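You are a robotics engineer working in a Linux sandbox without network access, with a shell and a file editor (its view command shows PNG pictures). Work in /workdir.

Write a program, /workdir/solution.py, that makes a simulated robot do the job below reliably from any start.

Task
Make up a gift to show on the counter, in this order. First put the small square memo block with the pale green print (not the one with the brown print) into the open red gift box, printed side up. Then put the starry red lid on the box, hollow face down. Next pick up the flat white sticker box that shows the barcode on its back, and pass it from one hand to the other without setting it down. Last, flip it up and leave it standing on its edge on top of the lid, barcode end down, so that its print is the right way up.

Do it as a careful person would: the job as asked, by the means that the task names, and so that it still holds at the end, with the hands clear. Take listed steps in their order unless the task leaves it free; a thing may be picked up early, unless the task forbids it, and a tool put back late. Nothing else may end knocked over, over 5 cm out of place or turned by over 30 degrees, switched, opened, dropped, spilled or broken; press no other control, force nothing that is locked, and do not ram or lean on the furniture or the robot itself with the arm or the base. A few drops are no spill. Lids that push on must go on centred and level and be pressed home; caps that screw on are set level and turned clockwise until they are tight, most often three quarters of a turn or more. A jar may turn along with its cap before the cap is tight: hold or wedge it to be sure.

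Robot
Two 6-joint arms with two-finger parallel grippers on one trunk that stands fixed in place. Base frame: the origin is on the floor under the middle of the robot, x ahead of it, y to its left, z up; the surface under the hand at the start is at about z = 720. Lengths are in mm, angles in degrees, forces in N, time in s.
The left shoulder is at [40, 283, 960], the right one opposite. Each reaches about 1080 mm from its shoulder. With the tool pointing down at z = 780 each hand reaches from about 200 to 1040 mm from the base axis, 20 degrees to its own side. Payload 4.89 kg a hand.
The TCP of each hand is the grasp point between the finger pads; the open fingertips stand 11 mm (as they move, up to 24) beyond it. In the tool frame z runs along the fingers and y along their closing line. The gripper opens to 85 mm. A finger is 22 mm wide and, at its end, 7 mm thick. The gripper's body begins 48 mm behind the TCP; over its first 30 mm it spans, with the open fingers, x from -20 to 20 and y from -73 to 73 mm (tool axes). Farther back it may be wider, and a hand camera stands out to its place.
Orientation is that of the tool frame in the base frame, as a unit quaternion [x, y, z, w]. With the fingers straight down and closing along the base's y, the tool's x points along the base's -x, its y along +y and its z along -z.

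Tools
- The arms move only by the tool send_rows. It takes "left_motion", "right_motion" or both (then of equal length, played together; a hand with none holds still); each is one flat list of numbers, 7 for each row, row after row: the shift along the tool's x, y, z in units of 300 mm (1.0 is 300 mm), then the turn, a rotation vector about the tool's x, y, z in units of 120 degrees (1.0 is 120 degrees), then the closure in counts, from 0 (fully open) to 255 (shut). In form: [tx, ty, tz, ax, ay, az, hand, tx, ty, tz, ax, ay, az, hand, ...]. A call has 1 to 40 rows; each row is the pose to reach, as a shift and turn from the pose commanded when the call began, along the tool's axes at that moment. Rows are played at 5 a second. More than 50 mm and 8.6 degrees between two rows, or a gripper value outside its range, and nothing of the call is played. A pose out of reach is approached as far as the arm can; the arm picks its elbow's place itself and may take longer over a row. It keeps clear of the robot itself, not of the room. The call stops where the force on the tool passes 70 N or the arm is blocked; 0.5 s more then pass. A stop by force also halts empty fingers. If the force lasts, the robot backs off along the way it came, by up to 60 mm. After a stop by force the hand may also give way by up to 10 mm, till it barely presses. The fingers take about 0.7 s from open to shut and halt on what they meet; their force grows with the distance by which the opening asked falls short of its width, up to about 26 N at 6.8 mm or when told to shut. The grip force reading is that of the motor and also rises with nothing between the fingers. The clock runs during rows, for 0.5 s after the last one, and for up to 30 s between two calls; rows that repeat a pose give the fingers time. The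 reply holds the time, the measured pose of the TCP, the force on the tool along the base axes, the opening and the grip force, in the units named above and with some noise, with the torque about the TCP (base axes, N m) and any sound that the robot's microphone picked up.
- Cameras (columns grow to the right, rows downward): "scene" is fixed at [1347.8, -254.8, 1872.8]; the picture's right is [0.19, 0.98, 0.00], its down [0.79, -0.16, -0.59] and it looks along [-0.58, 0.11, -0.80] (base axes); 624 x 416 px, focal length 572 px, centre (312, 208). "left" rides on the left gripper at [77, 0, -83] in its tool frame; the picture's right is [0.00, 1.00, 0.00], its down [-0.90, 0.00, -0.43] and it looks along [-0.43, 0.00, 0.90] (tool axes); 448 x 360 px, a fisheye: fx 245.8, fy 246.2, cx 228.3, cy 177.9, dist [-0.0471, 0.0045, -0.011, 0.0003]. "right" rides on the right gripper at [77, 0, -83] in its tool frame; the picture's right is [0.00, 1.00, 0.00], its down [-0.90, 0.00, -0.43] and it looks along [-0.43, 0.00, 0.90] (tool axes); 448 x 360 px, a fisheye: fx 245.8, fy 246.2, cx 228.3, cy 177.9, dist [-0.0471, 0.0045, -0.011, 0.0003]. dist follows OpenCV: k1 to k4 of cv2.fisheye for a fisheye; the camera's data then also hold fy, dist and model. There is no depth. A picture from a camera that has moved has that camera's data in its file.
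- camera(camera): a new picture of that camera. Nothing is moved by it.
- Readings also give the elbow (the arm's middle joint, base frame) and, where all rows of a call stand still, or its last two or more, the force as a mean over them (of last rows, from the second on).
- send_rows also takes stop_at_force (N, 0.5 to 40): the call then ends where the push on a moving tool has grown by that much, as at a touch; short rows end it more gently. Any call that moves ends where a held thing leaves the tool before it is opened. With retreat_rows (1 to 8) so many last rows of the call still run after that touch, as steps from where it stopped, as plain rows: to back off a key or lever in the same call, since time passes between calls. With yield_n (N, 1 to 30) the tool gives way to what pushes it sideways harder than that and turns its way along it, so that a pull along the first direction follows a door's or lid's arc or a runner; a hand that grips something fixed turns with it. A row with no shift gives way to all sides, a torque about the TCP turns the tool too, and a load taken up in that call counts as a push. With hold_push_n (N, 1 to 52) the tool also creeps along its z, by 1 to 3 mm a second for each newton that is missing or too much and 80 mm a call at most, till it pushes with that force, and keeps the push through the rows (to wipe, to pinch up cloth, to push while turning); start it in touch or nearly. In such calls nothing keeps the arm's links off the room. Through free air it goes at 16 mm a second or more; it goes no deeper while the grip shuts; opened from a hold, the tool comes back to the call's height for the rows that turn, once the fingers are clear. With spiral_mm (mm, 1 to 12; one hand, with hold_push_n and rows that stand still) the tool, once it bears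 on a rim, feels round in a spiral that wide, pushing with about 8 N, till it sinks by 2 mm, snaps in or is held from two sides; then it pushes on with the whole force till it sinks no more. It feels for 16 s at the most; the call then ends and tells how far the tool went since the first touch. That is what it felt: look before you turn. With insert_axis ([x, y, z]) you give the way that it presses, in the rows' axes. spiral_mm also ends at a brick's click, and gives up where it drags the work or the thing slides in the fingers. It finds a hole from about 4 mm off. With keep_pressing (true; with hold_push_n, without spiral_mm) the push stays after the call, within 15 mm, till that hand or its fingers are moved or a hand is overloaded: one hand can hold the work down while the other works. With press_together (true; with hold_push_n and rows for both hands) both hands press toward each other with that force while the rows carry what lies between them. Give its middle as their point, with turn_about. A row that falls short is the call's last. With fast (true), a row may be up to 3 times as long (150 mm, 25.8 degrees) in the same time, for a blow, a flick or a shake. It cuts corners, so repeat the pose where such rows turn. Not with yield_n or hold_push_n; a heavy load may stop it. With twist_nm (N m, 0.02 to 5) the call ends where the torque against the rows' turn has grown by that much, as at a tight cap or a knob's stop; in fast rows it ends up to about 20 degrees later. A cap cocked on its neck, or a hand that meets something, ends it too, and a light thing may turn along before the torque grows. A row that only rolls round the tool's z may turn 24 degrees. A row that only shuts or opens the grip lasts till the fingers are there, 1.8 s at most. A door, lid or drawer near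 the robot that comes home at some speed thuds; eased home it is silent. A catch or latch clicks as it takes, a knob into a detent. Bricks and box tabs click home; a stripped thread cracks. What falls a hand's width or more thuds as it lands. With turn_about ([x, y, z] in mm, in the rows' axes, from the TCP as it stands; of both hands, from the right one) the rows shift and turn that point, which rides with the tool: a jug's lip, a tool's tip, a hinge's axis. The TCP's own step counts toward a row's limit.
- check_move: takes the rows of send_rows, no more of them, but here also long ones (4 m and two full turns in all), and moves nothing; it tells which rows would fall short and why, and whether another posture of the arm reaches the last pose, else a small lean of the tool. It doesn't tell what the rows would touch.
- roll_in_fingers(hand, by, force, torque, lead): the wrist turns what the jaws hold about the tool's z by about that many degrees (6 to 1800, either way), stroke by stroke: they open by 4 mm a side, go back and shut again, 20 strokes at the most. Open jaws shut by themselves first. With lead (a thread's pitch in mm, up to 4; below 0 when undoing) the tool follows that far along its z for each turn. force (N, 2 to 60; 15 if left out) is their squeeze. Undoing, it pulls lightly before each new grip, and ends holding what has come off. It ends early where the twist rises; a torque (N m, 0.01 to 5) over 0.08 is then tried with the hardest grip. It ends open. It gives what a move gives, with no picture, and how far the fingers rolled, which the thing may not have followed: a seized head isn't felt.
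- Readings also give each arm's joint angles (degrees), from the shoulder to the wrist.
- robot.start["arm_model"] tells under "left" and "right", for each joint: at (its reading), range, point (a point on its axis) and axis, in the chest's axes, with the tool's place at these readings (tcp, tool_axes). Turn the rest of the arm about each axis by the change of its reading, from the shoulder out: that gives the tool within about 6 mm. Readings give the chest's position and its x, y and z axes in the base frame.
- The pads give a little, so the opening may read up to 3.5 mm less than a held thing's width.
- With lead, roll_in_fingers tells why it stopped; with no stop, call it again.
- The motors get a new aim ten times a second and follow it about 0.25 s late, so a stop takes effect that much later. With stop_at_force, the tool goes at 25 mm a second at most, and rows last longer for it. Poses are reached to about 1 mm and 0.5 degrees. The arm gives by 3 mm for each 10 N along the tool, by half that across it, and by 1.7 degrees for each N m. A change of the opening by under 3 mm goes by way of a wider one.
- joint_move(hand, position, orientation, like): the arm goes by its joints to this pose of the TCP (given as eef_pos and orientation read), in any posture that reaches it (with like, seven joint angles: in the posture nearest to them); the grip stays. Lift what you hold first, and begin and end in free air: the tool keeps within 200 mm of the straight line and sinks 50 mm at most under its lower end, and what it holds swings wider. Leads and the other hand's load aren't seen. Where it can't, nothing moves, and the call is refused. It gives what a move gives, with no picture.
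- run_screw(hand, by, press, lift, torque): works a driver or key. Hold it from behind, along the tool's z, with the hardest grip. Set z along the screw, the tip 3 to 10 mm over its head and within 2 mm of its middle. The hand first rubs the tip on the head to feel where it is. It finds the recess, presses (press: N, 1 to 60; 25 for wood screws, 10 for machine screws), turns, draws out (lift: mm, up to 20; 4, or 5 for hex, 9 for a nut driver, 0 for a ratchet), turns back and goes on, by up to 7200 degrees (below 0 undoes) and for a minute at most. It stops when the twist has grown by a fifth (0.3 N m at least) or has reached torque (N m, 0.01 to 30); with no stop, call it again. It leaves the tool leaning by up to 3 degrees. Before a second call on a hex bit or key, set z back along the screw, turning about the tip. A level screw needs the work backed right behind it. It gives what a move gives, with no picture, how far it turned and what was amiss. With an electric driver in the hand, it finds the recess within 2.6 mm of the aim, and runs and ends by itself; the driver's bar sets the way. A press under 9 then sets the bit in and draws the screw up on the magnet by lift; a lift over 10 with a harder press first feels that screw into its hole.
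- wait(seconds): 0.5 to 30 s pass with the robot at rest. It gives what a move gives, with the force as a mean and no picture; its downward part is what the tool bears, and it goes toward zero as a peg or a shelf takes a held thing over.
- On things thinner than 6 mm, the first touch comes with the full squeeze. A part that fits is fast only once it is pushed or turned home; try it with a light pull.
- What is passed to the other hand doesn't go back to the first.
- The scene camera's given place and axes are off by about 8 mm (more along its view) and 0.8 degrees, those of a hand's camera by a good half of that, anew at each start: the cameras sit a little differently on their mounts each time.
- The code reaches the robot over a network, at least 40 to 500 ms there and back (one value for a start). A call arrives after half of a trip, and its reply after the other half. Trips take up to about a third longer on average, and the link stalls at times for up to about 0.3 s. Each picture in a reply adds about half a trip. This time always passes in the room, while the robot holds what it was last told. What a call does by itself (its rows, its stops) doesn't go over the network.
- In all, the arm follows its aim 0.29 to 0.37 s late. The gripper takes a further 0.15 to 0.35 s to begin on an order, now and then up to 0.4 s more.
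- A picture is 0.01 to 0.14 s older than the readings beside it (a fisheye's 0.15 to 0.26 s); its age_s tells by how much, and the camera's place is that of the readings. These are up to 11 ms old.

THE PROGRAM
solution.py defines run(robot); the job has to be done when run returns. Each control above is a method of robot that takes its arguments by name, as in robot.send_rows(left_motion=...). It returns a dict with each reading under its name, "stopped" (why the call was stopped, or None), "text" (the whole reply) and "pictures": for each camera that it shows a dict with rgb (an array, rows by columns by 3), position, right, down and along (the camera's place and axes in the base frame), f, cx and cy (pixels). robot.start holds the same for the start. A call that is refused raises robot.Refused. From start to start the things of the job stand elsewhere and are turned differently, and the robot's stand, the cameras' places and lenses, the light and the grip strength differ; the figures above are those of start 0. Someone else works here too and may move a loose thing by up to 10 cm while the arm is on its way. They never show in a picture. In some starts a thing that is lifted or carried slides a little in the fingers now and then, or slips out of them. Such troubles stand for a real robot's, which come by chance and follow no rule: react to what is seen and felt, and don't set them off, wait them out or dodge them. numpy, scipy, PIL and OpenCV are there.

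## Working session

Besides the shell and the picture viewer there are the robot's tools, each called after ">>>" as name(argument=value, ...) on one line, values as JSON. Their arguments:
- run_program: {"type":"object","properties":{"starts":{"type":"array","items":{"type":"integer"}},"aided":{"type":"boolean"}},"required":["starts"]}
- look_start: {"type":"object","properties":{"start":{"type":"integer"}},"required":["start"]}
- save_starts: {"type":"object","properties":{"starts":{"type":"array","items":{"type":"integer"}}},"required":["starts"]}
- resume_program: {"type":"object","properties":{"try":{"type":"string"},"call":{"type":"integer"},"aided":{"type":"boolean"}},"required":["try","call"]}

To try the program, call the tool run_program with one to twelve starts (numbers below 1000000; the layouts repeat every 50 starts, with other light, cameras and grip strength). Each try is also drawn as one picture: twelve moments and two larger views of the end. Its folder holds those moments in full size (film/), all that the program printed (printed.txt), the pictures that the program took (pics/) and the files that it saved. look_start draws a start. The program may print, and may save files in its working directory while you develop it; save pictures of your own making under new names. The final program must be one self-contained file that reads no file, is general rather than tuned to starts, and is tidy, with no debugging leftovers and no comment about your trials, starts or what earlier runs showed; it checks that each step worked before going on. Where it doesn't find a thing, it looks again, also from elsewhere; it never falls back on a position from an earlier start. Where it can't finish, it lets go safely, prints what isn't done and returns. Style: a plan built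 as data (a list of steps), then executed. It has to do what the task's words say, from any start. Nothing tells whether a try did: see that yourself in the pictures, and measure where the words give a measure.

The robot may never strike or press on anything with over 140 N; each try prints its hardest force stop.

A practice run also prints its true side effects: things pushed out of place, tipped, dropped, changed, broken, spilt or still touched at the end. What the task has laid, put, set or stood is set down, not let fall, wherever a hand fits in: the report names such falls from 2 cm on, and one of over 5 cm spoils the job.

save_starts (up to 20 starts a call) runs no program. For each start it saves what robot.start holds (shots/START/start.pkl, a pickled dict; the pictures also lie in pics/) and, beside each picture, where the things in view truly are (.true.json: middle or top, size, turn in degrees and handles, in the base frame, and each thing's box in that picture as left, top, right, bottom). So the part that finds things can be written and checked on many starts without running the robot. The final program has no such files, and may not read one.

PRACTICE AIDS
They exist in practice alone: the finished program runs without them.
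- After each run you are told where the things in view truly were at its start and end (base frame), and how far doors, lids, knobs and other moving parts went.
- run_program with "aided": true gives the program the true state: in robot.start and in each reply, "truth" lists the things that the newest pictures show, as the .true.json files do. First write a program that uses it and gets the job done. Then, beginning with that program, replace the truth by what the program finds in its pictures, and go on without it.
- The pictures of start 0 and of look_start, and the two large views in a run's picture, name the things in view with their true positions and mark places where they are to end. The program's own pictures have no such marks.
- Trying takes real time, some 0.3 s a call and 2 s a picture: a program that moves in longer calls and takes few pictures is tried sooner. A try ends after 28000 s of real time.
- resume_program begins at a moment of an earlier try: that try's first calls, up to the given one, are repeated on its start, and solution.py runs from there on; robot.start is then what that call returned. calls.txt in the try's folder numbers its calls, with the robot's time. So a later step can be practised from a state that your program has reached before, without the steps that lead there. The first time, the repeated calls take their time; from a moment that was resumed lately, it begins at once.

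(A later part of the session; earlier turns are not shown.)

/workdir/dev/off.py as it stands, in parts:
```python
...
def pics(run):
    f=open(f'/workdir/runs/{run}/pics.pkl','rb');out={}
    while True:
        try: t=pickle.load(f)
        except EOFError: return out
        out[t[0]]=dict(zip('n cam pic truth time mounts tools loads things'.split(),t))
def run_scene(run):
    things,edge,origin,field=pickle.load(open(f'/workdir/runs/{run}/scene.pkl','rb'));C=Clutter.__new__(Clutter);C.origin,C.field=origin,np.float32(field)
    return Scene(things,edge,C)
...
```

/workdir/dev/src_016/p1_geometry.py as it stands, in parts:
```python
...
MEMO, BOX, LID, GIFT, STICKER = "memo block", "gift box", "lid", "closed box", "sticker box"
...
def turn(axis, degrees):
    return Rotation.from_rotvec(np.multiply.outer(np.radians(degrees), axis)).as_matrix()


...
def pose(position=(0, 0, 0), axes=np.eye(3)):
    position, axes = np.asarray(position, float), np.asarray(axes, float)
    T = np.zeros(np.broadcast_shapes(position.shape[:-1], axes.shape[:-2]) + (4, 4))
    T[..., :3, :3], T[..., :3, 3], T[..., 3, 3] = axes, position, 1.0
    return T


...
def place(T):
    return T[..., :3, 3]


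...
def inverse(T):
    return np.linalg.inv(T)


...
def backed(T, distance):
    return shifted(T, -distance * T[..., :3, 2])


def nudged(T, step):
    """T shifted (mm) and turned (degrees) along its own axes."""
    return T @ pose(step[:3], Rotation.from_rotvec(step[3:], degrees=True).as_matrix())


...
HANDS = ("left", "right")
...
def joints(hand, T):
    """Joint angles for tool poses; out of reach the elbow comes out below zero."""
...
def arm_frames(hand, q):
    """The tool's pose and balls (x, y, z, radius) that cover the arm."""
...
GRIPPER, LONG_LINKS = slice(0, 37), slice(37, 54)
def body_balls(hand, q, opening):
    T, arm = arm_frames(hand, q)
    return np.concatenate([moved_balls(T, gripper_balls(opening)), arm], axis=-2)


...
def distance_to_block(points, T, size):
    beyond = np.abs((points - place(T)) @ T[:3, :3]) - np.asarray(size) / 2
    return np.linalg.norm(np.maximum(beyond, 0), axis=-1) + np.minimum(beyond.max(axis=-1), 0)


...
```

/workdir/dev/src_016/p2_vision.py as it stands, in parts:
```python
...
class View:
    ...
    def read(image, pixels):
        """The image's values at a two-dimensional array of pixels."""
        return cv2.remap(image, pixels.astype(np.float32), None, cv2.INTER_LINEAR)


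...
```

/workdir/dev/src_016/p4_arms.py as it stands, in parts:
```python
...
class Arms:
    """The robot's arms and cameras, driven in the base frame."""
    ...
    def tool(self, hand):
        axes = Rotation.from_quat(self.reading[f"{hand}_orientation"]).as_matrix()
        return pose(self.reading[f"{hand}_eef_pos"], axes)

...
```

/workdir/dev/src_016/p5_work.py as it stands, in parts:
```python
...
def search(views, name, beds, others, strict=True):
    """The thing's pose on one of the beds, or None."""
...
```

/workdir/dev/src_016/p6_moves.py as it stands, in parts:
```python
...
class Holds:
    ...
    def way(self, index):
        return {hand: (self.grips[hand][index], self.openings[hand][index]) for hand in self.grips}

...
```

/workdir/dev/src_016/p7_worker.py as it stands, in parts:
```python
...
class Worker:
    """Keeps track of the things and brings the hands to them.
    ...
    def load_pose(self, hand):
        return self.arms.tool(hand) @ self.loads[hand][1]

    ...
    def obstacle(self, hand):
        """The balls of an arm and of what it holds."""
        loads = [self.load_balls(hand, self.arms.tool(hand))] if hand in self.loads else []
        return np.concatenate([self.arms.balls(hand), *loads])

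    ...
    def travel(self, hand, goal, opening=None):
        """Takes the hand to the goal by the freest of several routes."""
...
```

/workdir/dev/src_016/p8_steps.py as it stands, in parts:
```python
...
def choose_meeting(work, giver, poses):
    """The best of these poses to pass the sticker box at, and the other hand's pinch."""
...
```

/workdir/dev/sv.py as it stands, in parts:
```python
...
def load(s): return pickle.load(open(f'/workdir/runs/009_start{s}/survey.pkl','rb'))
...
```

View /workdir/dev/v.png

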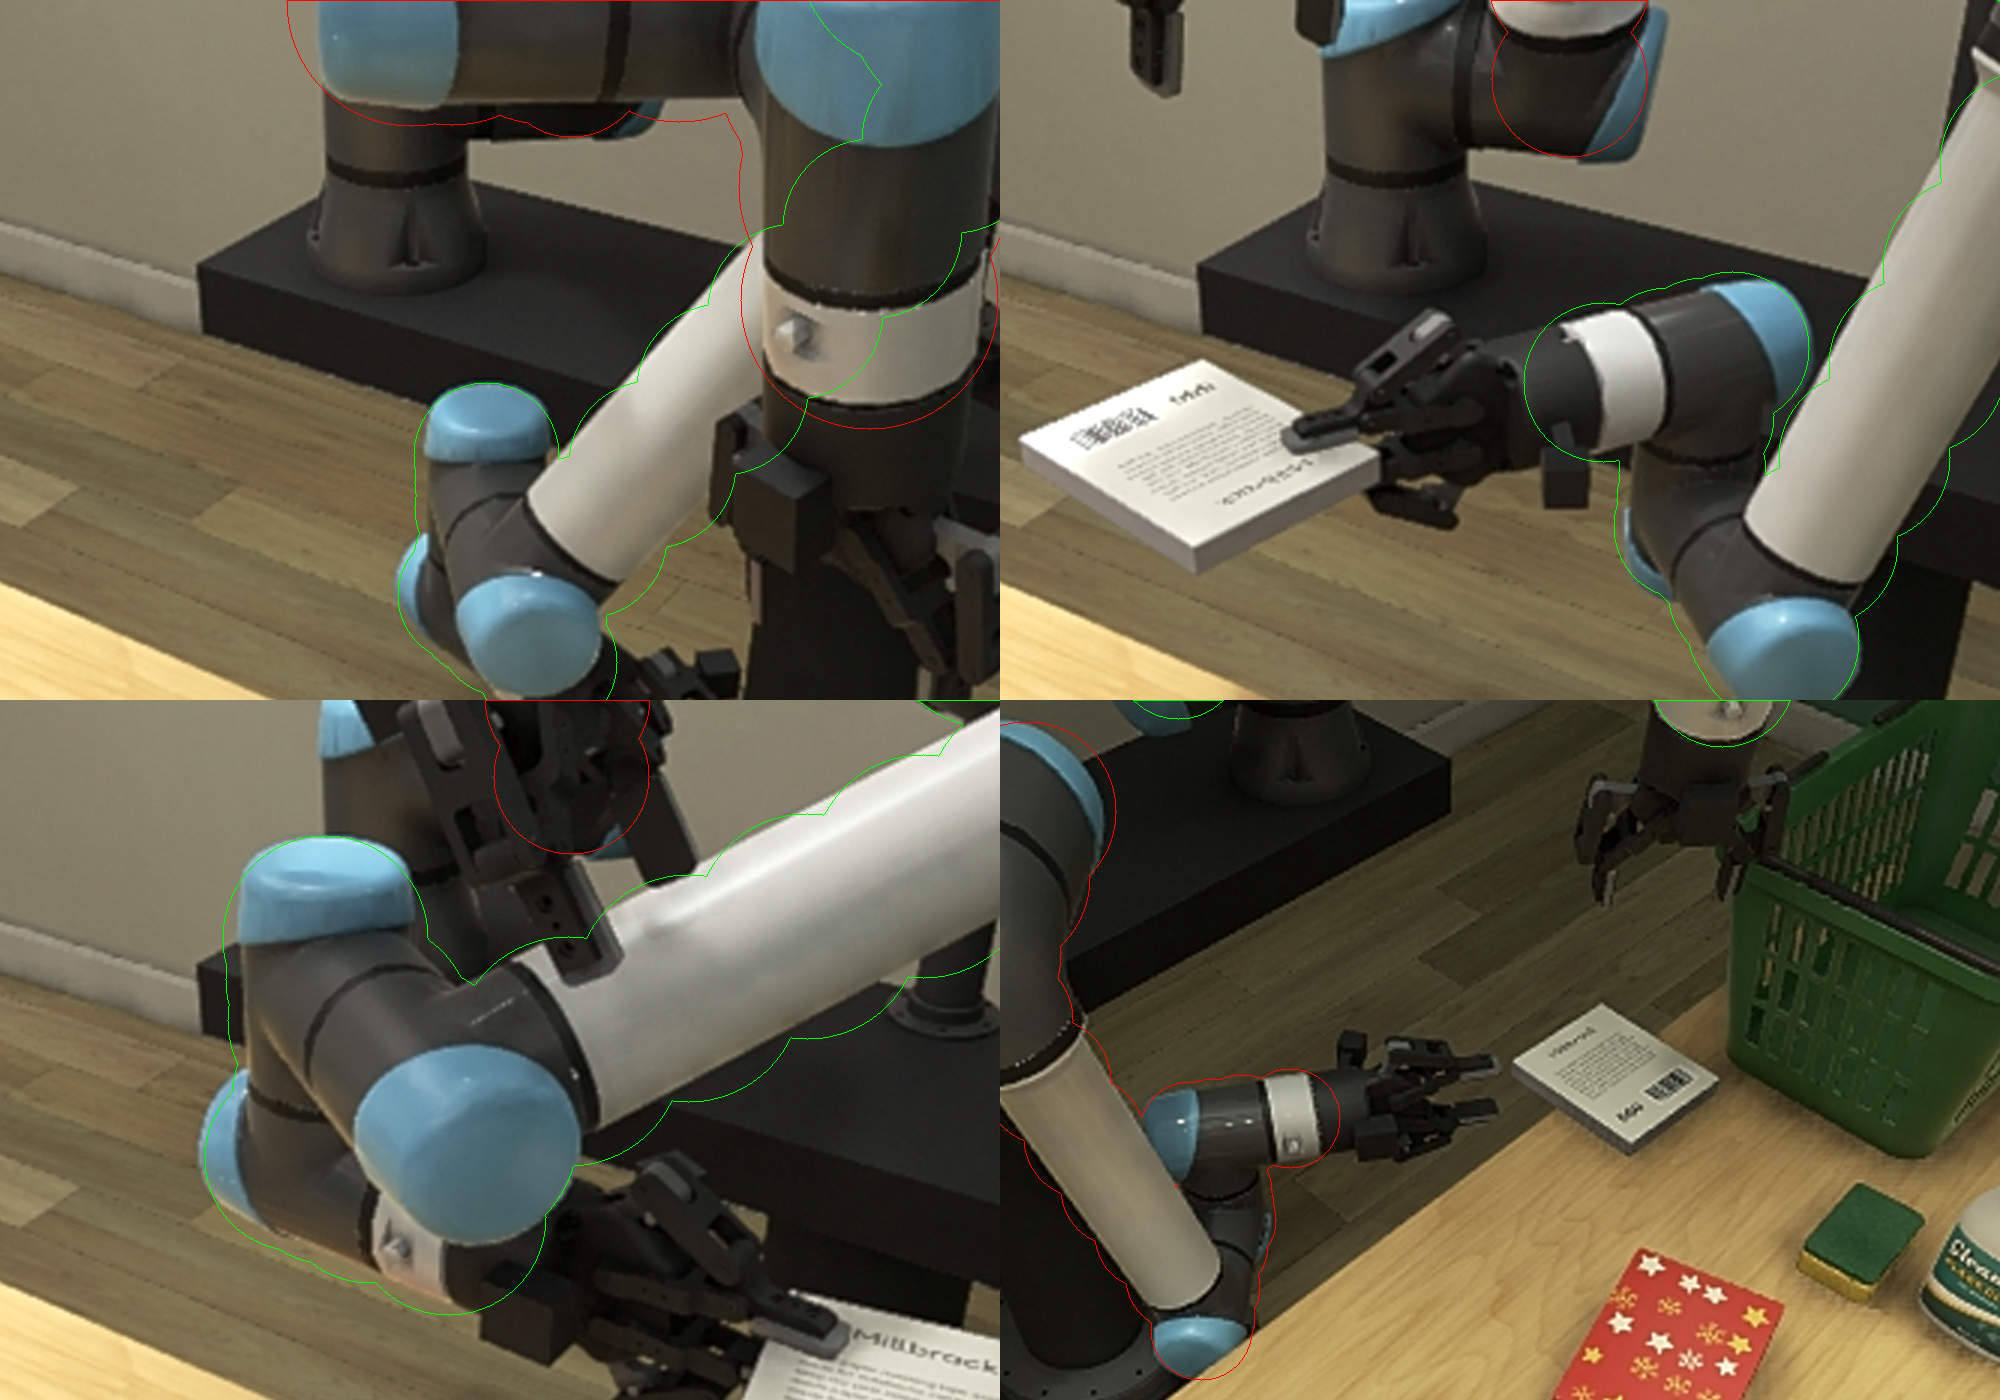

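```bash
cd /workdir; ls runs/012_start6; head -c 2500 runs/012_start6/printed.txt; echo; tail -30 runs/012_start6/solution.py; head -c 1500 runs/012_start6/log.txt
```

```text
calls.txt
chk.pkl
film
film.png
pics
printed.txt
solution.py

        """New pictures; `cover` is what else but the arms may be in the way."""
        self.reading = self.robot.wait(seconds=0.5)
        cover = np.concatenate([self.balls(hand) for hand in HANDS] + list(cover))
        return [View(camera, self.robot.camera(camera=camera)["pictures"][camera], self.mounts, cover)
                for camera in cameras]
import pickle
def run(robot):
    A=Arms(robot);rng=np.random.default_rng(0);out=[]
    q0={h:joints(h,A.tool(h)) for h in HANDS}
    def gaps(ql,qr):
        a,b=arm_frames('left',ql)[1],arm_frames('right',qr)[1]
        return (np.linalg.norm(a[...,:,None,:3]-b[...,None,:,:3],axis=-1)-a[...,:,None,3]-b[...,None,:,3]).min(axis=(-1,-2))
    s=np.linspace(0,1,300)
    while len(out)<60:
        T={h:pose(rng.uniform([500,-200,800],[850,200,1000]),turn(Z,rng.uniform(0,360))@turn(Y,rng.uniform(0,90))@turn(Z,rng.uniform(0,360))@DOWN) for h in HANDS}
        q={h:joints(h,T[h]) for h in HANDS}
        if min(joint_room(q[h]) for h in HANDS)<10: continue
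        Q={h:q0[h]+np.outer(s,q[h]-q0[h]) for h in HANDS};g=gaps(Q['left'],Q['right'])
        if g.min()>-25: continue
        idx=[int(np.argmax(g<v)) for v in range(80,-25,-5)]
        if idx[0]<20: continue
        idx=list(np.linspace(0,idx[0],10).astype(int)[1:-1])+idx
        m={}
        for h in HANDS:
            st=inverse(A.tool(h))@arm_frames(h,Q[h][idx])[0]
            m[h+'_motion']=np.column_stack([place(st)/300,Rotation.from_matrix(st[:,:3,:3]).as_rotvec(degrees=True)/120,np.zeros(len(idx))]).ravel().tolist()
        try: r=robot.check_move(**m);t=r['text']
        except robot.Refused as e: t='REF '+str(e)
        out.append((Q['left'][idx],Q['right'][idx],g[idx],t))
    pickle.dump(out,open('chk.pkl','wb'))head: cannot open 'runs/012_start6/log.txt' for reading: No such file or directory
```

```bash
cd /workdir; python - <<'E'
import pickle,collections
o=pickle.load(open('runs/012_start6/chk.pkl','rb'))
for x in o[:14]: print(x[2][7:14].round(), x[3][:500].replace('\n',' / '))
print(collections.Counter(x[3][:60] for x in o).most_common(5))
E
```

```text
[116.  78.  75.  70.  65.  59.  54.] every row is in reach
[124.  78.  73.  70.  65.  60.  54.] left hand would fall short: row 28, 29 (row 28: the arm would meet the other arm; short by 6.0 mm and 1.0 degrees; another posture of the arm reaches the last pose)
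[119.  80.  74.  69.  64.  59.  53.] every row is in reach
[126.  79.  74.  70.  63.  58.  54.] left hand would fall short: row 28, 29 (row 28: the arm would meet the other arm; short by 9.0 mm and 2.0 degrees; another posture of the arm reaches the last pose)
[111.  80.  74.  70.  65.  59.  55.] right hand would fall short: row 28 (row 28: the arm would meet the other arm; short by 3.0 mm and 1.0 degrees; another posture of the arm reaches the last pose)
[118.  79.  75.  69.  64.  58.  55.] every row is in reach
[111.  79.  74.  68.  65.  59.  53.] left hand would fall short: row 26, 27, 28, 29 (row 26: the arm would meet the other arm; short by 115.0 mm and 38.0 degrees; no clear posture reaches the last pose from here; it does with the tool turned by [-8.0, -7.0, -11.0] degrees about the base axes)
[120.  80.  74.  69.  65.  60.  54.] every row is in reach
[128.  79.  75.  68.  64.  60.  53.] left hand would fall short: row 26 (row 26: the arm would meet the other arm; short by 4.0 mm and 1.0 degrees; another posture of the arm reaches the last pose)
[122.  80.  74.  69.  63.  59.  55.] every row is in reach
[120.  79.  73.  69.  64.  58.  54.] every row is in reach
[117.  78.  74.  69.  64.  60.  54.] every row is in reach
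[116.  78.  74.  68.  64.  60.  53.] every row is in reach
[116.  80.  74.  69.  64.  60.  54.] left hand would fall short: row 26, 27, 28, 29 (row 26: the arm would meet the other arm; short by 6.0 mm and 1.0 degrees; no clear posture reaches the last pose from here; it does with the tool turned by [-5.0, -12.0, -8.0] degrees about the base axes)
[('every row is in reach', 37), ('left hand would fall short: row 28, 29 (row 28: the arm woul', 8), ('left hand would fall short: row 28 (row 28: the arm would me', 5), ('left hand would fall short: row 26, 27, 28, 29 (row 26: the ', 2), ('left hand would fall short: row 26 (row 26: the arm would me', 2)]
```

```bash
cd /workdir; export OMP_NUM_THREADS=1; cat > /tmp/t11.py <<'E'
exec(open('/workdir/dev/off.py').read())
np.set_printoptions(suppress=True,linewidth=200,precision=1)
def gap(a,b):
    D=np.linalg.norm(a[:,None,:3]-b[None,:,:3],axis=-1)-a[:,None,3]-b[None,:,3];return (int(D.min().round()),*map(int,np.unravel_index(D.argmin(),D.shape)))
run='016_start11';P=pics(run);p=P[181];S=run_scene(run);S.things=p['things']
class R: start={};Refused=Exception
W=Worker(R);W.scene=S;W.loads=p['loads']
Arms.tool=lambda a,h:p['tools'][h][0];Arms.opening=lambda a,h:p['tools'][h][1]
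W.loads={'left':(STICKER,inverse(p['tools']['left'][0])@pose([636.1,207.6,964.2],turn(Z,10.5)))}
m=choose_meeting(W,'left',W.load_pose('left')[None]);grip,_=m.holds.way(m.index)['right']
goal=backed(m.target@grip,65);print(place(goal),joints('right',goal),m.strain)
def play(a,paths,**k):
    L=W.obstacle('left')
    for T in paths['right']:
        q=joints('right',T);B=body_balls('right',q,60.);print(place(T),q,gap(B,L),gap(B[GRIPPER],B[LONG_LINKS]))
Arms.play=play
try: W.travel('right',goal,44)
except Trouble as e: print(e)
E
python /tmp/t11.py
```

```text
[519.4 168.9 964.2] [ 49.2  53.7  98.7 242.4 113.7  90. ] 2.376600462560928
[ 652.1   79.1 1182.4] [ 21.   31.3  50.3  88.1  60.4 102.8] (24, 0, 51) (140, 33, 16)
[ 652.1   79.1 1209.7] [ 21.   32.2  44.8  83.5  60.4 102.8] (48, 0, 51) (140, 33, 16)
[ 651.    76.7 1247.8] [ 20.9  34.2  35.7  76.1  60.5 102.2] (83, 0, 51) (140, 33, 16)
[ 634.7   41.5 1235.4] [19.1 29.1 44.4 76.7 62.  93.5] (73, 0, 51) (138, 33, 16)
[ 618.4    6.3 1223. ] [17.3 24.6 51.8 76.9 63.8 84.9] (77, 2, 51) (137, 33, 16)
[ 601.7  -29.7 1210.3] [15.4 20.3 58.5 77.2 65.9 76.3] (66, 0, 58) (135, 33, 16)
[ 585.4  -64.9 1197.9] [13.4 16.4 64.7 77.5 68.2 68. ] (46, 0, 58) (132, 33, 16)
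[ 569.  -100.1 1185.6] [11.3 12.6 70.5 78.2 70.7 59.9] (35, 1, 58) (130, 33, 16)
[ 552.4 -136.1 1172.9] [ 9.   8.8 76.3 79.1 73.4 51.5] (24, 1, 58) (127, 33, 16)
[ 536.  -171.2 1160.5] [ 6.6  5.  81.8 80.3 76.  43.3] (32, 1, 58) (124, 33, 16)
[ 519.7 -206.4 1148.1] [ 4.   1.3 87.2 81.8 78.7 35. ] (57, 1, 58) (121, 33, 16)
[ 503.  -242.4 1135.4] [ 0.9 -2.6 92.6 83.7 81.4 26.2] (89, 1, 58) (118, 33, 16)
[ 486.7 -277.6 1123.1] [-2.4 -6.4 97.9 85.8 83.8 17.3] (118, 17, 58) (115, 33, 16)
[ 470.4 -312.8 1110.7] [ -6.1 -10.3 103.   88.3  86.1   7.9] (150, 17, 58) (113, 33, 16)
[ 453.7 -348.8 1098. ] [-10.6 -14.3 108.2  91.1  88.1  -2.3] (186, 17, 58) (110, 33, 16)
[ 437.4 -384.  1085.6] [-15.6 -18.2 113.2  94.1  89.5 -13. ] (224, 17, 58) (108, 33, 16)
[ 433.4 -378.2 1075.6] [-16.9 -20.5 116.7  97.3  86.5 -14.9] (223, 17, 58) (112, 33, 16)
[ 439.6 -339.2 1067.6] [-14.6 -21.5 119.6 101.7  80.6  -8.9] (190, 17, 58) (119, 33, 16)
[ 445.7 -300.3 1059.7] [-11.8 -22.1 123.  108.   75.1  -2.1] (159, 17, 58) (125, 33, 16)
[ 451.8 -261.3 1051.8] [ -8.6 -22.2 126.8 116.5  70.3   5.8] (130, 1, 59) (130, 33, 16)
[ 458.1 -221.5 1043.7] [ -4.7 -21.  130.9 128.   66.5  15.2] (98, 1, 59) (134, 33, 16)
[ 464.2 -182.5 1035.7] [ -0.3 -18.1 134.7 142.2  64.2  25.5] (71, 1, 59) (136, 33, 16)
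[ 470.3 -143.6 1027.8] [  4.9 -12.9 137.6 158.9  63.9  36.7] (53, 1, 59) (137, 33, 16)
[ 476.4 -104.6 1019.9] [ 10.6  -5.4 139.1 176.9  65.8  48. ] (47, 1, 59) (135, 33, 16)
[ 482.5  -65.7 1012. ] [ 16.8   3.6 138.7 194.2  69.8  58.6] (55, 1, 59) (131, 33, 16)
[ 488.8  -25.8 1003.8] [ 23.2  13.4 136.3 209.5  75.8  67.9] (50, 0, 64) (124, 33, 16)
[494.9  13.1 995.9] [ 29.4  22.5 132.  221.2  82.9  75.4] (27, 2, 36) (116, 33, 16)
[501.1  52.1 988. ] [ 35.2  31.  126.  229.9  90.7  81.2] (-2, 0, 36) (107, 33, 16)
[507.2  91.  980.1] [ 40.5  38.8 118.5 236.   98.6  85.4] (11, 20, 36) (97, 33, 16)
[513.3 129.9 972.1] [ 45.2  46.3 109.4 240.  106.3  88.4] (33, 20, 36) (84, 33, 15)
[517.5 156.5 966.7] [ 48.   51.4 102.3 241.8 111.4  89.6] (40, 0, 66) (75, 33, 15)
[519.4 168.9 964.2] [ 49.2  53.7  98.7 242.4 113.7  90. ] (38, 43, 43) (71, 33, 15)
the right hand fell short
```

```bash
cd /workdir; export OMP_NUM_THREADS=1; cat > /tmp/t12.py <<'E'
exec(open('/workdir/dev/off.py').read())
np.set_printoptions(suppress=True,linewidth=200,precision=0)
import os
def gap(a,b):
    D=np.linalg.norm(a[:,None,:3]-b[None,:,:3],axis=-1)-a[:,None,3]-b[None,:,3];return (int(D.min().round()),*map(int,np.unravel_index(D.argmin(),D.shape)))
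own=[];both=[];cnt=[]
for run in sorted(os.listdir('/workdir/runs')):
    if not re.match(r'01[456]_start',run): continue
    S=run_scene(run);last=None;O=[];Bo=[];C=[]
    for l in open(f'/workdir/runs/{run}/rows.txt'):
        n=int(l.split()[0][1:])
        if run=='016_start11' and n>182: break
        q={h:np.delete(np.array(eval(x)),2) for h,x in zip(HANDS,re.findall(r' q(\[.*?\])',l))};w=[min(85,max(0,float(x))) for x in re.findall(r' w([\d.-]+)',l)]
        B={h:body_balls(h,q[h],ww) for h,ww in zip(HANDS,w)}
        for h in HANDS:
            O.append((gap(B[h][GRIPPER],B[h][LONG_LINKS]),n,h[0],q[h].round().tolist()))
            d=distance_to_block(B[h][37:,:3],nudged(S.edge,[500,0,-500,0,0,0]),[1000,3000,1000])-B[h][37:,3];C.append((int(d.min()),int(d.argmin())+37,n,h[0]))
        Bo.append((gap(B['left'],B['right']),n))
    print(run,'own',min(O),'both',min(Bo),'cnt',min(C))
E
python /tmp/t12.py
```

```text
014_start0 own ((23, 36, 15), 199, 'r', [34.0, 59.0, 94.0, 243.0, 138.0, -90.0]) both ((19, 0, 1), 196) cnt (40, 54, 186, 'r')
014_start15 own ((44, 34, 15), 181, 'l', [35.0, 56.0, 106.0, 252.0, 124.0, 90.0]) both ((24, 36, 34), 177) cnt (44, 58, 177, 'r')
014_start2 own ((65, 33, 15), 169, 'l', [29.0, 60.0, 91.0, 242.0, 119.0, -90.0]) both ((5, 4, 1), 171) cnt (41, 58, 166, 'r')
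014_start3 own ((77, 33, 16), 171, 'l', [35.0, 43.0, 42.0, 103.0, 114.0, -129.0]) both ((5, 1, 0), 176) cnt (45, 58, 171, 'r')
015_start1 own ((58, 36, 15), 156, 'l', [31.0, 58.0, 98.0, 246.0, 121.0, -90.0]) both ((16, 0, 1), 158) cnt (43, 54, 148, 'r')
015_start10 own ((74, 36, 16), 237, 'l', [11.0, 21.0, 86.0, 110.0, 108.0, -61.0]) both ((8, 2, 3), 232) cnt (26, 54, 222, 'r')
015_start3 own ((66, 33, 15), 172, 'l', [29.0, 60.0, 92.0, 241.0, 119.0, -90.0]) both ((3, 1, 0), 174) cnt (42, 58, 168, 'r')
015_start4 own ((23, 36, 15), 157, 'r', [34.0, 59.0, 95.0, 243.0, 139.0, -90.0]) both ((19, 34, 34), 153) cnt (41, 58, 153, 'l')
015_start5 own ((74, 34, 16), 103, 'l', [37.0, 49.0, 77.0, 127.0, 111.0, 128.0]) both ((3, 5, 0), 154) cnt (43, 58, 148, 'r')
015_start7 own ((28, 36, 15), 174, 'r', [29.0, 56.0, 101.0, 247.0, 134.0, -89.0]) both ((22, 34, 34), 170) cnt (45, 58, 169, 'l')
015_start8 own ((54, 36, 15), 194, 'r', [32.0, 57.0, 100.0, 247.0, 122.0, -90.0]) both ((4, 4, 1), 191) cnt (42, 58, 190, 'l')
015_start9 own ((59, 33, 15), 218, 'r', [29.0, 56.0, 103.0, 249.0, 118.0, -90.0]) both ((15, 1, 0), 215) cnt (42, 58, 213, 'l')
016_start11 own ((21, 27, 14), 175, 'r', [36.0, 62.0, 38.0, 18.0, 141.0, -87.0]) both ((6, 43, 43), 175) cnt (44, 64, 163, 'l')
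016_start12 own ((70, 33, 16), 155, 'l', [37.0, 48.0, 25.0, 80.0, 119.0, -105.0]) both ((10, 0, 2), 161) cnt (7, 54, 150, 'r')
016_start13 own ((58, 33, 15), 199, 'l', [30.0, 56.0, 101.0, 247.0, 120.0, -90.0]) both ((16, 1, 3), 201) cnt (5, 54, 189, 'r')
016_start14 own ((72, 33, 16), 62, 'r', [31.0, 65.0, 30.0, 106.0, 118.0, -112.0]) both ((15, 1, 0), 175) cnt (41, 58, 168, 'r')
016_start16 own ((15, 27, 14), 177, 'r', [37.0, 61.0, 36.0, 15.0, 138.0, -88.0]) both ((11, 50, 0), 190) cnt (32, 54, 182, 'l')
016_start17 own ((25, 36, 15), 188, 'l', [37.0, 62.0, 86.0, 239.0, 140.0, -90.0]) both ((7, 8, 1), 190) cnt (2, 54, 168, 'r')
016_start18 own ((77, 33, 16), 156, 'l', [35.0, 43.0, 41.0, 102.0, 114.0, -129.0]) both ((15, 1, 0), 162) cnt (42, 58, 155, 'r')
016_start19 own ((17, 27, 14), 183, 'r', [37.0, 64.0, 38.0, 16.0, 139.0, -88.0]) both ((2, 43, 43), 183) cnt (42, 64, 171, 'l')
```

```bash
cd /workdir; cat src/p1_geometry.py src/p2_vision.py src/p3_scene.py src/p4_arms.py > solution.py; cat >> solution.py <<'E'
import pickle
def run(robot):
    A=Arms(robot);out=[];h='left'
    q0=joints(h,A.tool(h))
    for pitch,roll in product(range(-45,256,20),range(-150,151,30)):
        q1=np.array([5,20,70,pitch,100,roll]);q2=q1.copy();q2[4]=164
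        Q=np.concatenate([q0+np.outer(np.linspace(0,1,8)[1:],q1-q0),q1+np.outer(np.linspace(0,1,33)[1:],q2-q1)])
        st=inverse(A.tool(h))@arm_frames(h,Q)[0]
        m={h+'_motion':np.column_stack([place(st)/300,Rotation.from_matrix(st[:,:3,:3]).as_rotvec(degrees=True)/120,np.zeros(len(Q))]).ravel().tolist()}
        try: r=robot.check_move(**m);t=r['text']
        except robot.Refused as e: t='REF '+str(e);r={}
        out.append((Q,t,{k:v for k,v in r.items() if k!='text'}))
    pickle.dump(out,open('chk.pkl','wb'))
E
```

```text
(no output)
```

>>> run_program(starts=[6], aided=true)

```text
start 6: the program ran to its end; ended at 14 s after 176 calls; force stops 0; side effects: none; picture: runs/017_start6/film.png
truly, at the start (base frame, mm): memo block middle [789.0, 192.0, 731.0], turned -28.0 degrees; red gift box top [637.0, 111.0, 721.0], turned 94.0 degrees; gift box lid middle [651.0, -222.0, 730.0], turned -105.0 degrees; red gift box middle [637.0, 111.0, 750.0], turned 94.0 degrees; winter sticker box middle [591.0, 280.0, 729.0], turned -90.0 degrees; shopping basket right handle middle [681.0, 553.0, 954.0], turned to 90.0 degrees (shut 90.0, open -12.0); spray bottle trigger middle [878.0, 425.0, 945.0], turned to -0.0 degrees (shut 0.0, open 20.0); parcel middle [860.0, -320.0, 755.0], turned -93.0 degrees; sponge middle [805.0, 420.0, 736.0]; shopping basket middle [680.0, 715.0, 835.0], turned -90.0 degrees
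truly, at the end (base frame, mm): memo block middle [789.0, 192.0, 731.0], turned -28.0 degrees; red gift box top [637.0, 111.0, 721.0], turned 94.0 degrees; gift box lid middle [651.0, -222.0, 730.0], turned -105.0 degrees; red gift box middle [637.0, 111.0, 750.0], turned 94.0 degrees; winter sticker box middle [591.0, 280.0, 729.0], turned -90.0 degrees; shopping basket right handle middle [681.0, 553.0, 954.0], turned to 90.0 degrees (shut 90.0, open -12.0); spray bottle trigger middle [878.0, 425.0, 945.0], turned to -0.0 degrees (shut 0.0, open 20.0); parcel middle [860.0, -320.0, 755.0], turned -93.0 degrees; sponge middle [805.0, 420.0, 736.0]; shopping basket middle [680.0, 715.0, 835.0], turned -90.0 degrees
truly, parts that move: shopping basket right handle turns from 90 (shut) to -12 (open) degrees: 90 at the start, 90 to 90 on the way, 90 at the end; spray bottle trigger turns from 0 (shut) to 20 (open) degrees: -0 at the start, -0 to -0 on the way, -0 at the end
```

```bash
cd /workdir; export OMP_NUM_THREADS=1; cat > /tmp/t13.py <<'E'
exec(open('/workdir/dev/off.py').read())
np.set_printoptions(suppress=True,linewidth=200,precision=0)
import collections
o=pickle.load(open('/workdir/runs/017_start6/chk.pkl','rb'))
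print(o[0][2]); C=collections.Counter()
def gap(a,b):
    D=np.linalg.norm(a[:,None,:3]-b[None,:,:3],axis=-1)-a[:,None,3]-b[None,:,3];return (int(D.min().round()),*map(int,np.unravel_index(D.argmin(),D.shape)))
line=[]
for Q,t,_ in o:
    m=re.search(r'\(row (\d+): (.*?);',t)
    if m:
        i=int(m[1])-1;C[m[2]]+=1;B=body_balls('left',Q[i],85.);g=gap(B[GRIPPER],B[LONG_LINKS]);line.append(f"{Q[i][4]:.0f}{'*' if i<7 else ''}:{g[0]}/{g[1]}")
    else:
        g=min(gap(B[GRIPPER],B[LONG_LINKS]) for B in body_balls('left',Q,np.full(len(Q),85.)));line.append(f"ok:{g[0]}/{g[1]}")
    if len(line)==11: print(int(Q[-1][3]),' '.join(f'{x:>11}' for x in line));line=[]
print(C);print([t for _,t,_ in o if 'short' in t][0])
E
python /tmp/t13.py
```

```text
{'stopped': None, 'left hand would fall short': "row 8, 9, 10, 11, 12, 13, 14, 15, 16, 17, 18, 19, 20, 21, 22, 23, 24, 25, 26, 27, 28, 29, 30, 31, 32, 33, 34, 35, 36, 37, 38, 39 (row 8: the arm would meet the robot's body; short by 3.0 mm and 118.0 degrees; another posture of the arm reaches the last pose)", 'truth': [{'name': 'memo block', 'centre': [789.0, 192.0, 731.0], 'size': [70.0, 70.0, 22.0], 'yaw': -28.0, 'tilt': 0, 'foot_top_z': [720.0, 742.0]}, {'name': 'red gift box', 'top': [637.0, 111.0, 721.0], 'size': [140.0, 100.0], 'yaw': 94.0}, {'name': 'gift box lid', 'centre': [651.0, -222.0, 730.0], 'size': [158.0, 118.0, 20.0], 'yaw': -105.0, 'tilt': 0, 'foot_top_z': [720.0, 740.0]}, {'name': 'red gift box', 'centre': [637.0, 111.0, 750.0], 'size': [150.0, 110.0, 60.0], 'yaw': 94.0, 'tilt': 0, 'foot_top_z': [720.0, 780.0]}, {'name': 'winter sticker box', 'centre': [591.0, 280.0, 729.0], 'size': [125.0, 18.0, 148.0], 'yaw': -90.0, 'tilt': 90, 'foot_top_z': [720.0, 738.0]}, {'name': 'shopping basket right handle', 'centre':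 [681.0, 553.0, 954.0], 'handles': [[680.0, 506.0, 954.0]], 'moves': 'turns', 'axis': [1.0, 0.0, 0.0], 'pivot': [680.0, 675.0, 954.0], 'now': 90.0, 'shut_open': [90.0, -12.0]}, {'name': 'spray bottle trigger', 'centre': [878.0, 425.0, 945.0], 'handles': [[872.0, 425.0, 940.0]], 'moves': 'turns', 'axis': [0.0, -1.0, 0.0], 'pivot': [883.0, 425.0, 968.0], 'now': -0.0, 'shut_open': [0.0, 20.0]}, {'name': 'parcel', 'centre': [860.0, -320.0, 755.0], 'size': [200.0, 140.0, 70.0], 'yaw': -93.0, 'tilt': 0, 'foot_top_z': [720.0, 790.0]}, {'name': 'sponge', 'centre': [805.0, 420.0, 736.0], 'corners': [[838.0, 377.0, 723.0], [832.0, 467.0, 723.0], [772.0, 462.0, 723.0], [778.0, 373.0, 737.0]], 'top_z': 752.0}, {'name': 'shopping basket', 'centre': [680.0, 715.0, 835.0], 'size': [430.0, 300.0, 230.0], 'yaw': -90.0, 'tilt': 0, 'foot_top_z': [720.0, 950.0]}], 'pictures': {}}
-45    102:4/36  116:-42/36  112:-44/36   104:-2/36   100*:1/27  99*:-12/19   99*:-8/17   99*:10/25  112:-14/34    104:2/16   100*:1/24
-25  100*:-7/26   108:-5/26  112:-15/36  106:-25/36   100*:0/19 100*:-17/19  100*:-7/25  100*:16/25     112:1/0    106:-3/0   100*:0/16
-5    106:2/16    104:7/18    112:-1/2  118:-12/36  136:-28/36   ok:-44/36    106:2/19    104:7/17    112:-1/1    118:-1/1   136:-2/34
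15   124:37/24   136:16/24   138:10/26    154:4/36   ok:-24/36   ok:-25/36  164:-11/36   136:16/27   138:10/25   154:14/34    ok:-3/34
35   138:46/24   150:22/26   152:21/26     ok:3/36   ok:-24/36   ok:-16/36   158:16/36   150:22/25   152:21/25    ok:12/34    ok:-3/34
55   156:23/24   152:18/26   156:21/26     ok:3/36   ok:-24/36   ok:-16/36   156:23/27   152:18/25   158:17/25    ok:12/34    ok:-3/34
75   154:24/24   150:22/26   156:21/26     ok:3/36   ok:-24/36   ok:-16/36   152:26/27   150:22/25   156:21/25    ok:12/34    ok:-3/34
95   152:26/24   148:25/26   154:25/26     ok:3/36   ok:-24/36   ok:-16/36   152:26/27   148:25/25   154:25/25    ok:12/34    ok:-3/34
115   150:28/24   148:25/26   154:25/26     ok:3/36   ok:-24/36   ok:-16/36   150:28/27   148:25/25   154:25/25    ok:12/34    ok:-3/34
135   152:26/24   148:25/26   152:29/26     ok:3/36   ok:-24/36   ok:-16/36   152:26/27   148:25/25   152:29/25    ok:12/34    ok:-3/34
155   154:24/24   148:25/26   152:29/26     ok:3/36   ok:-24/36   ok:-16/36   154:24/27   148:25/25   152:29/25    ok:12/34   144:19/34
175    ok:19/34   150:22/26   152:29/26     ok:3/36   ok:-24/36   ok:-16/36    ok:19/36   150:22/25   152:29/25   160:12/34   128:46/34
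195   162:21/24   152:18/26   154:25/26    ok:-1/36   ok:-24/36   ok:-16/36   162:21/27   152:18/25   154:25/25   144:23/34   118:64/34
215   156:23/24   154:15/26   156:19/36   ok:-17/36   ok:-24/36   ok:-16/36   156:23/27   154:15/25   150:32/34   128:46/34   110:79/34
235   152:18/33   152:18/33   158:-4/36   ok:-31/36   ok:-24/36    154:5/36   152:18/33   152:18/33   128:53/34   114:69/34   102:93/33
255   144:13/33    146:5/36  156:-25/36  162:-36/36  160:-25/36   144:13/33   144:13/33   120:52/33   108:70/33  100*:82/33  100*:82/33
Counter({"the arm would meet the robot's body": 108, 'joint 3 at its end (1 is at the shoulder)': 15, 'joint 6 at its end (1 is at the shoulder)': 2})
left hand would fall short: row 8, 9, 10, 11, 12, 13, 14, 15, 16, 17, 18, 19, 20, 21, 22, 23, 24, 25, 26, 27, 28, 29, 30, 31, 32, 33, 34, 35, 36, 37, 38, 39 (row 8: the arm would meet the robot's body; short by 3.0 mm and 118.0 degrees; another posture of the arm reaches the last pose)
```

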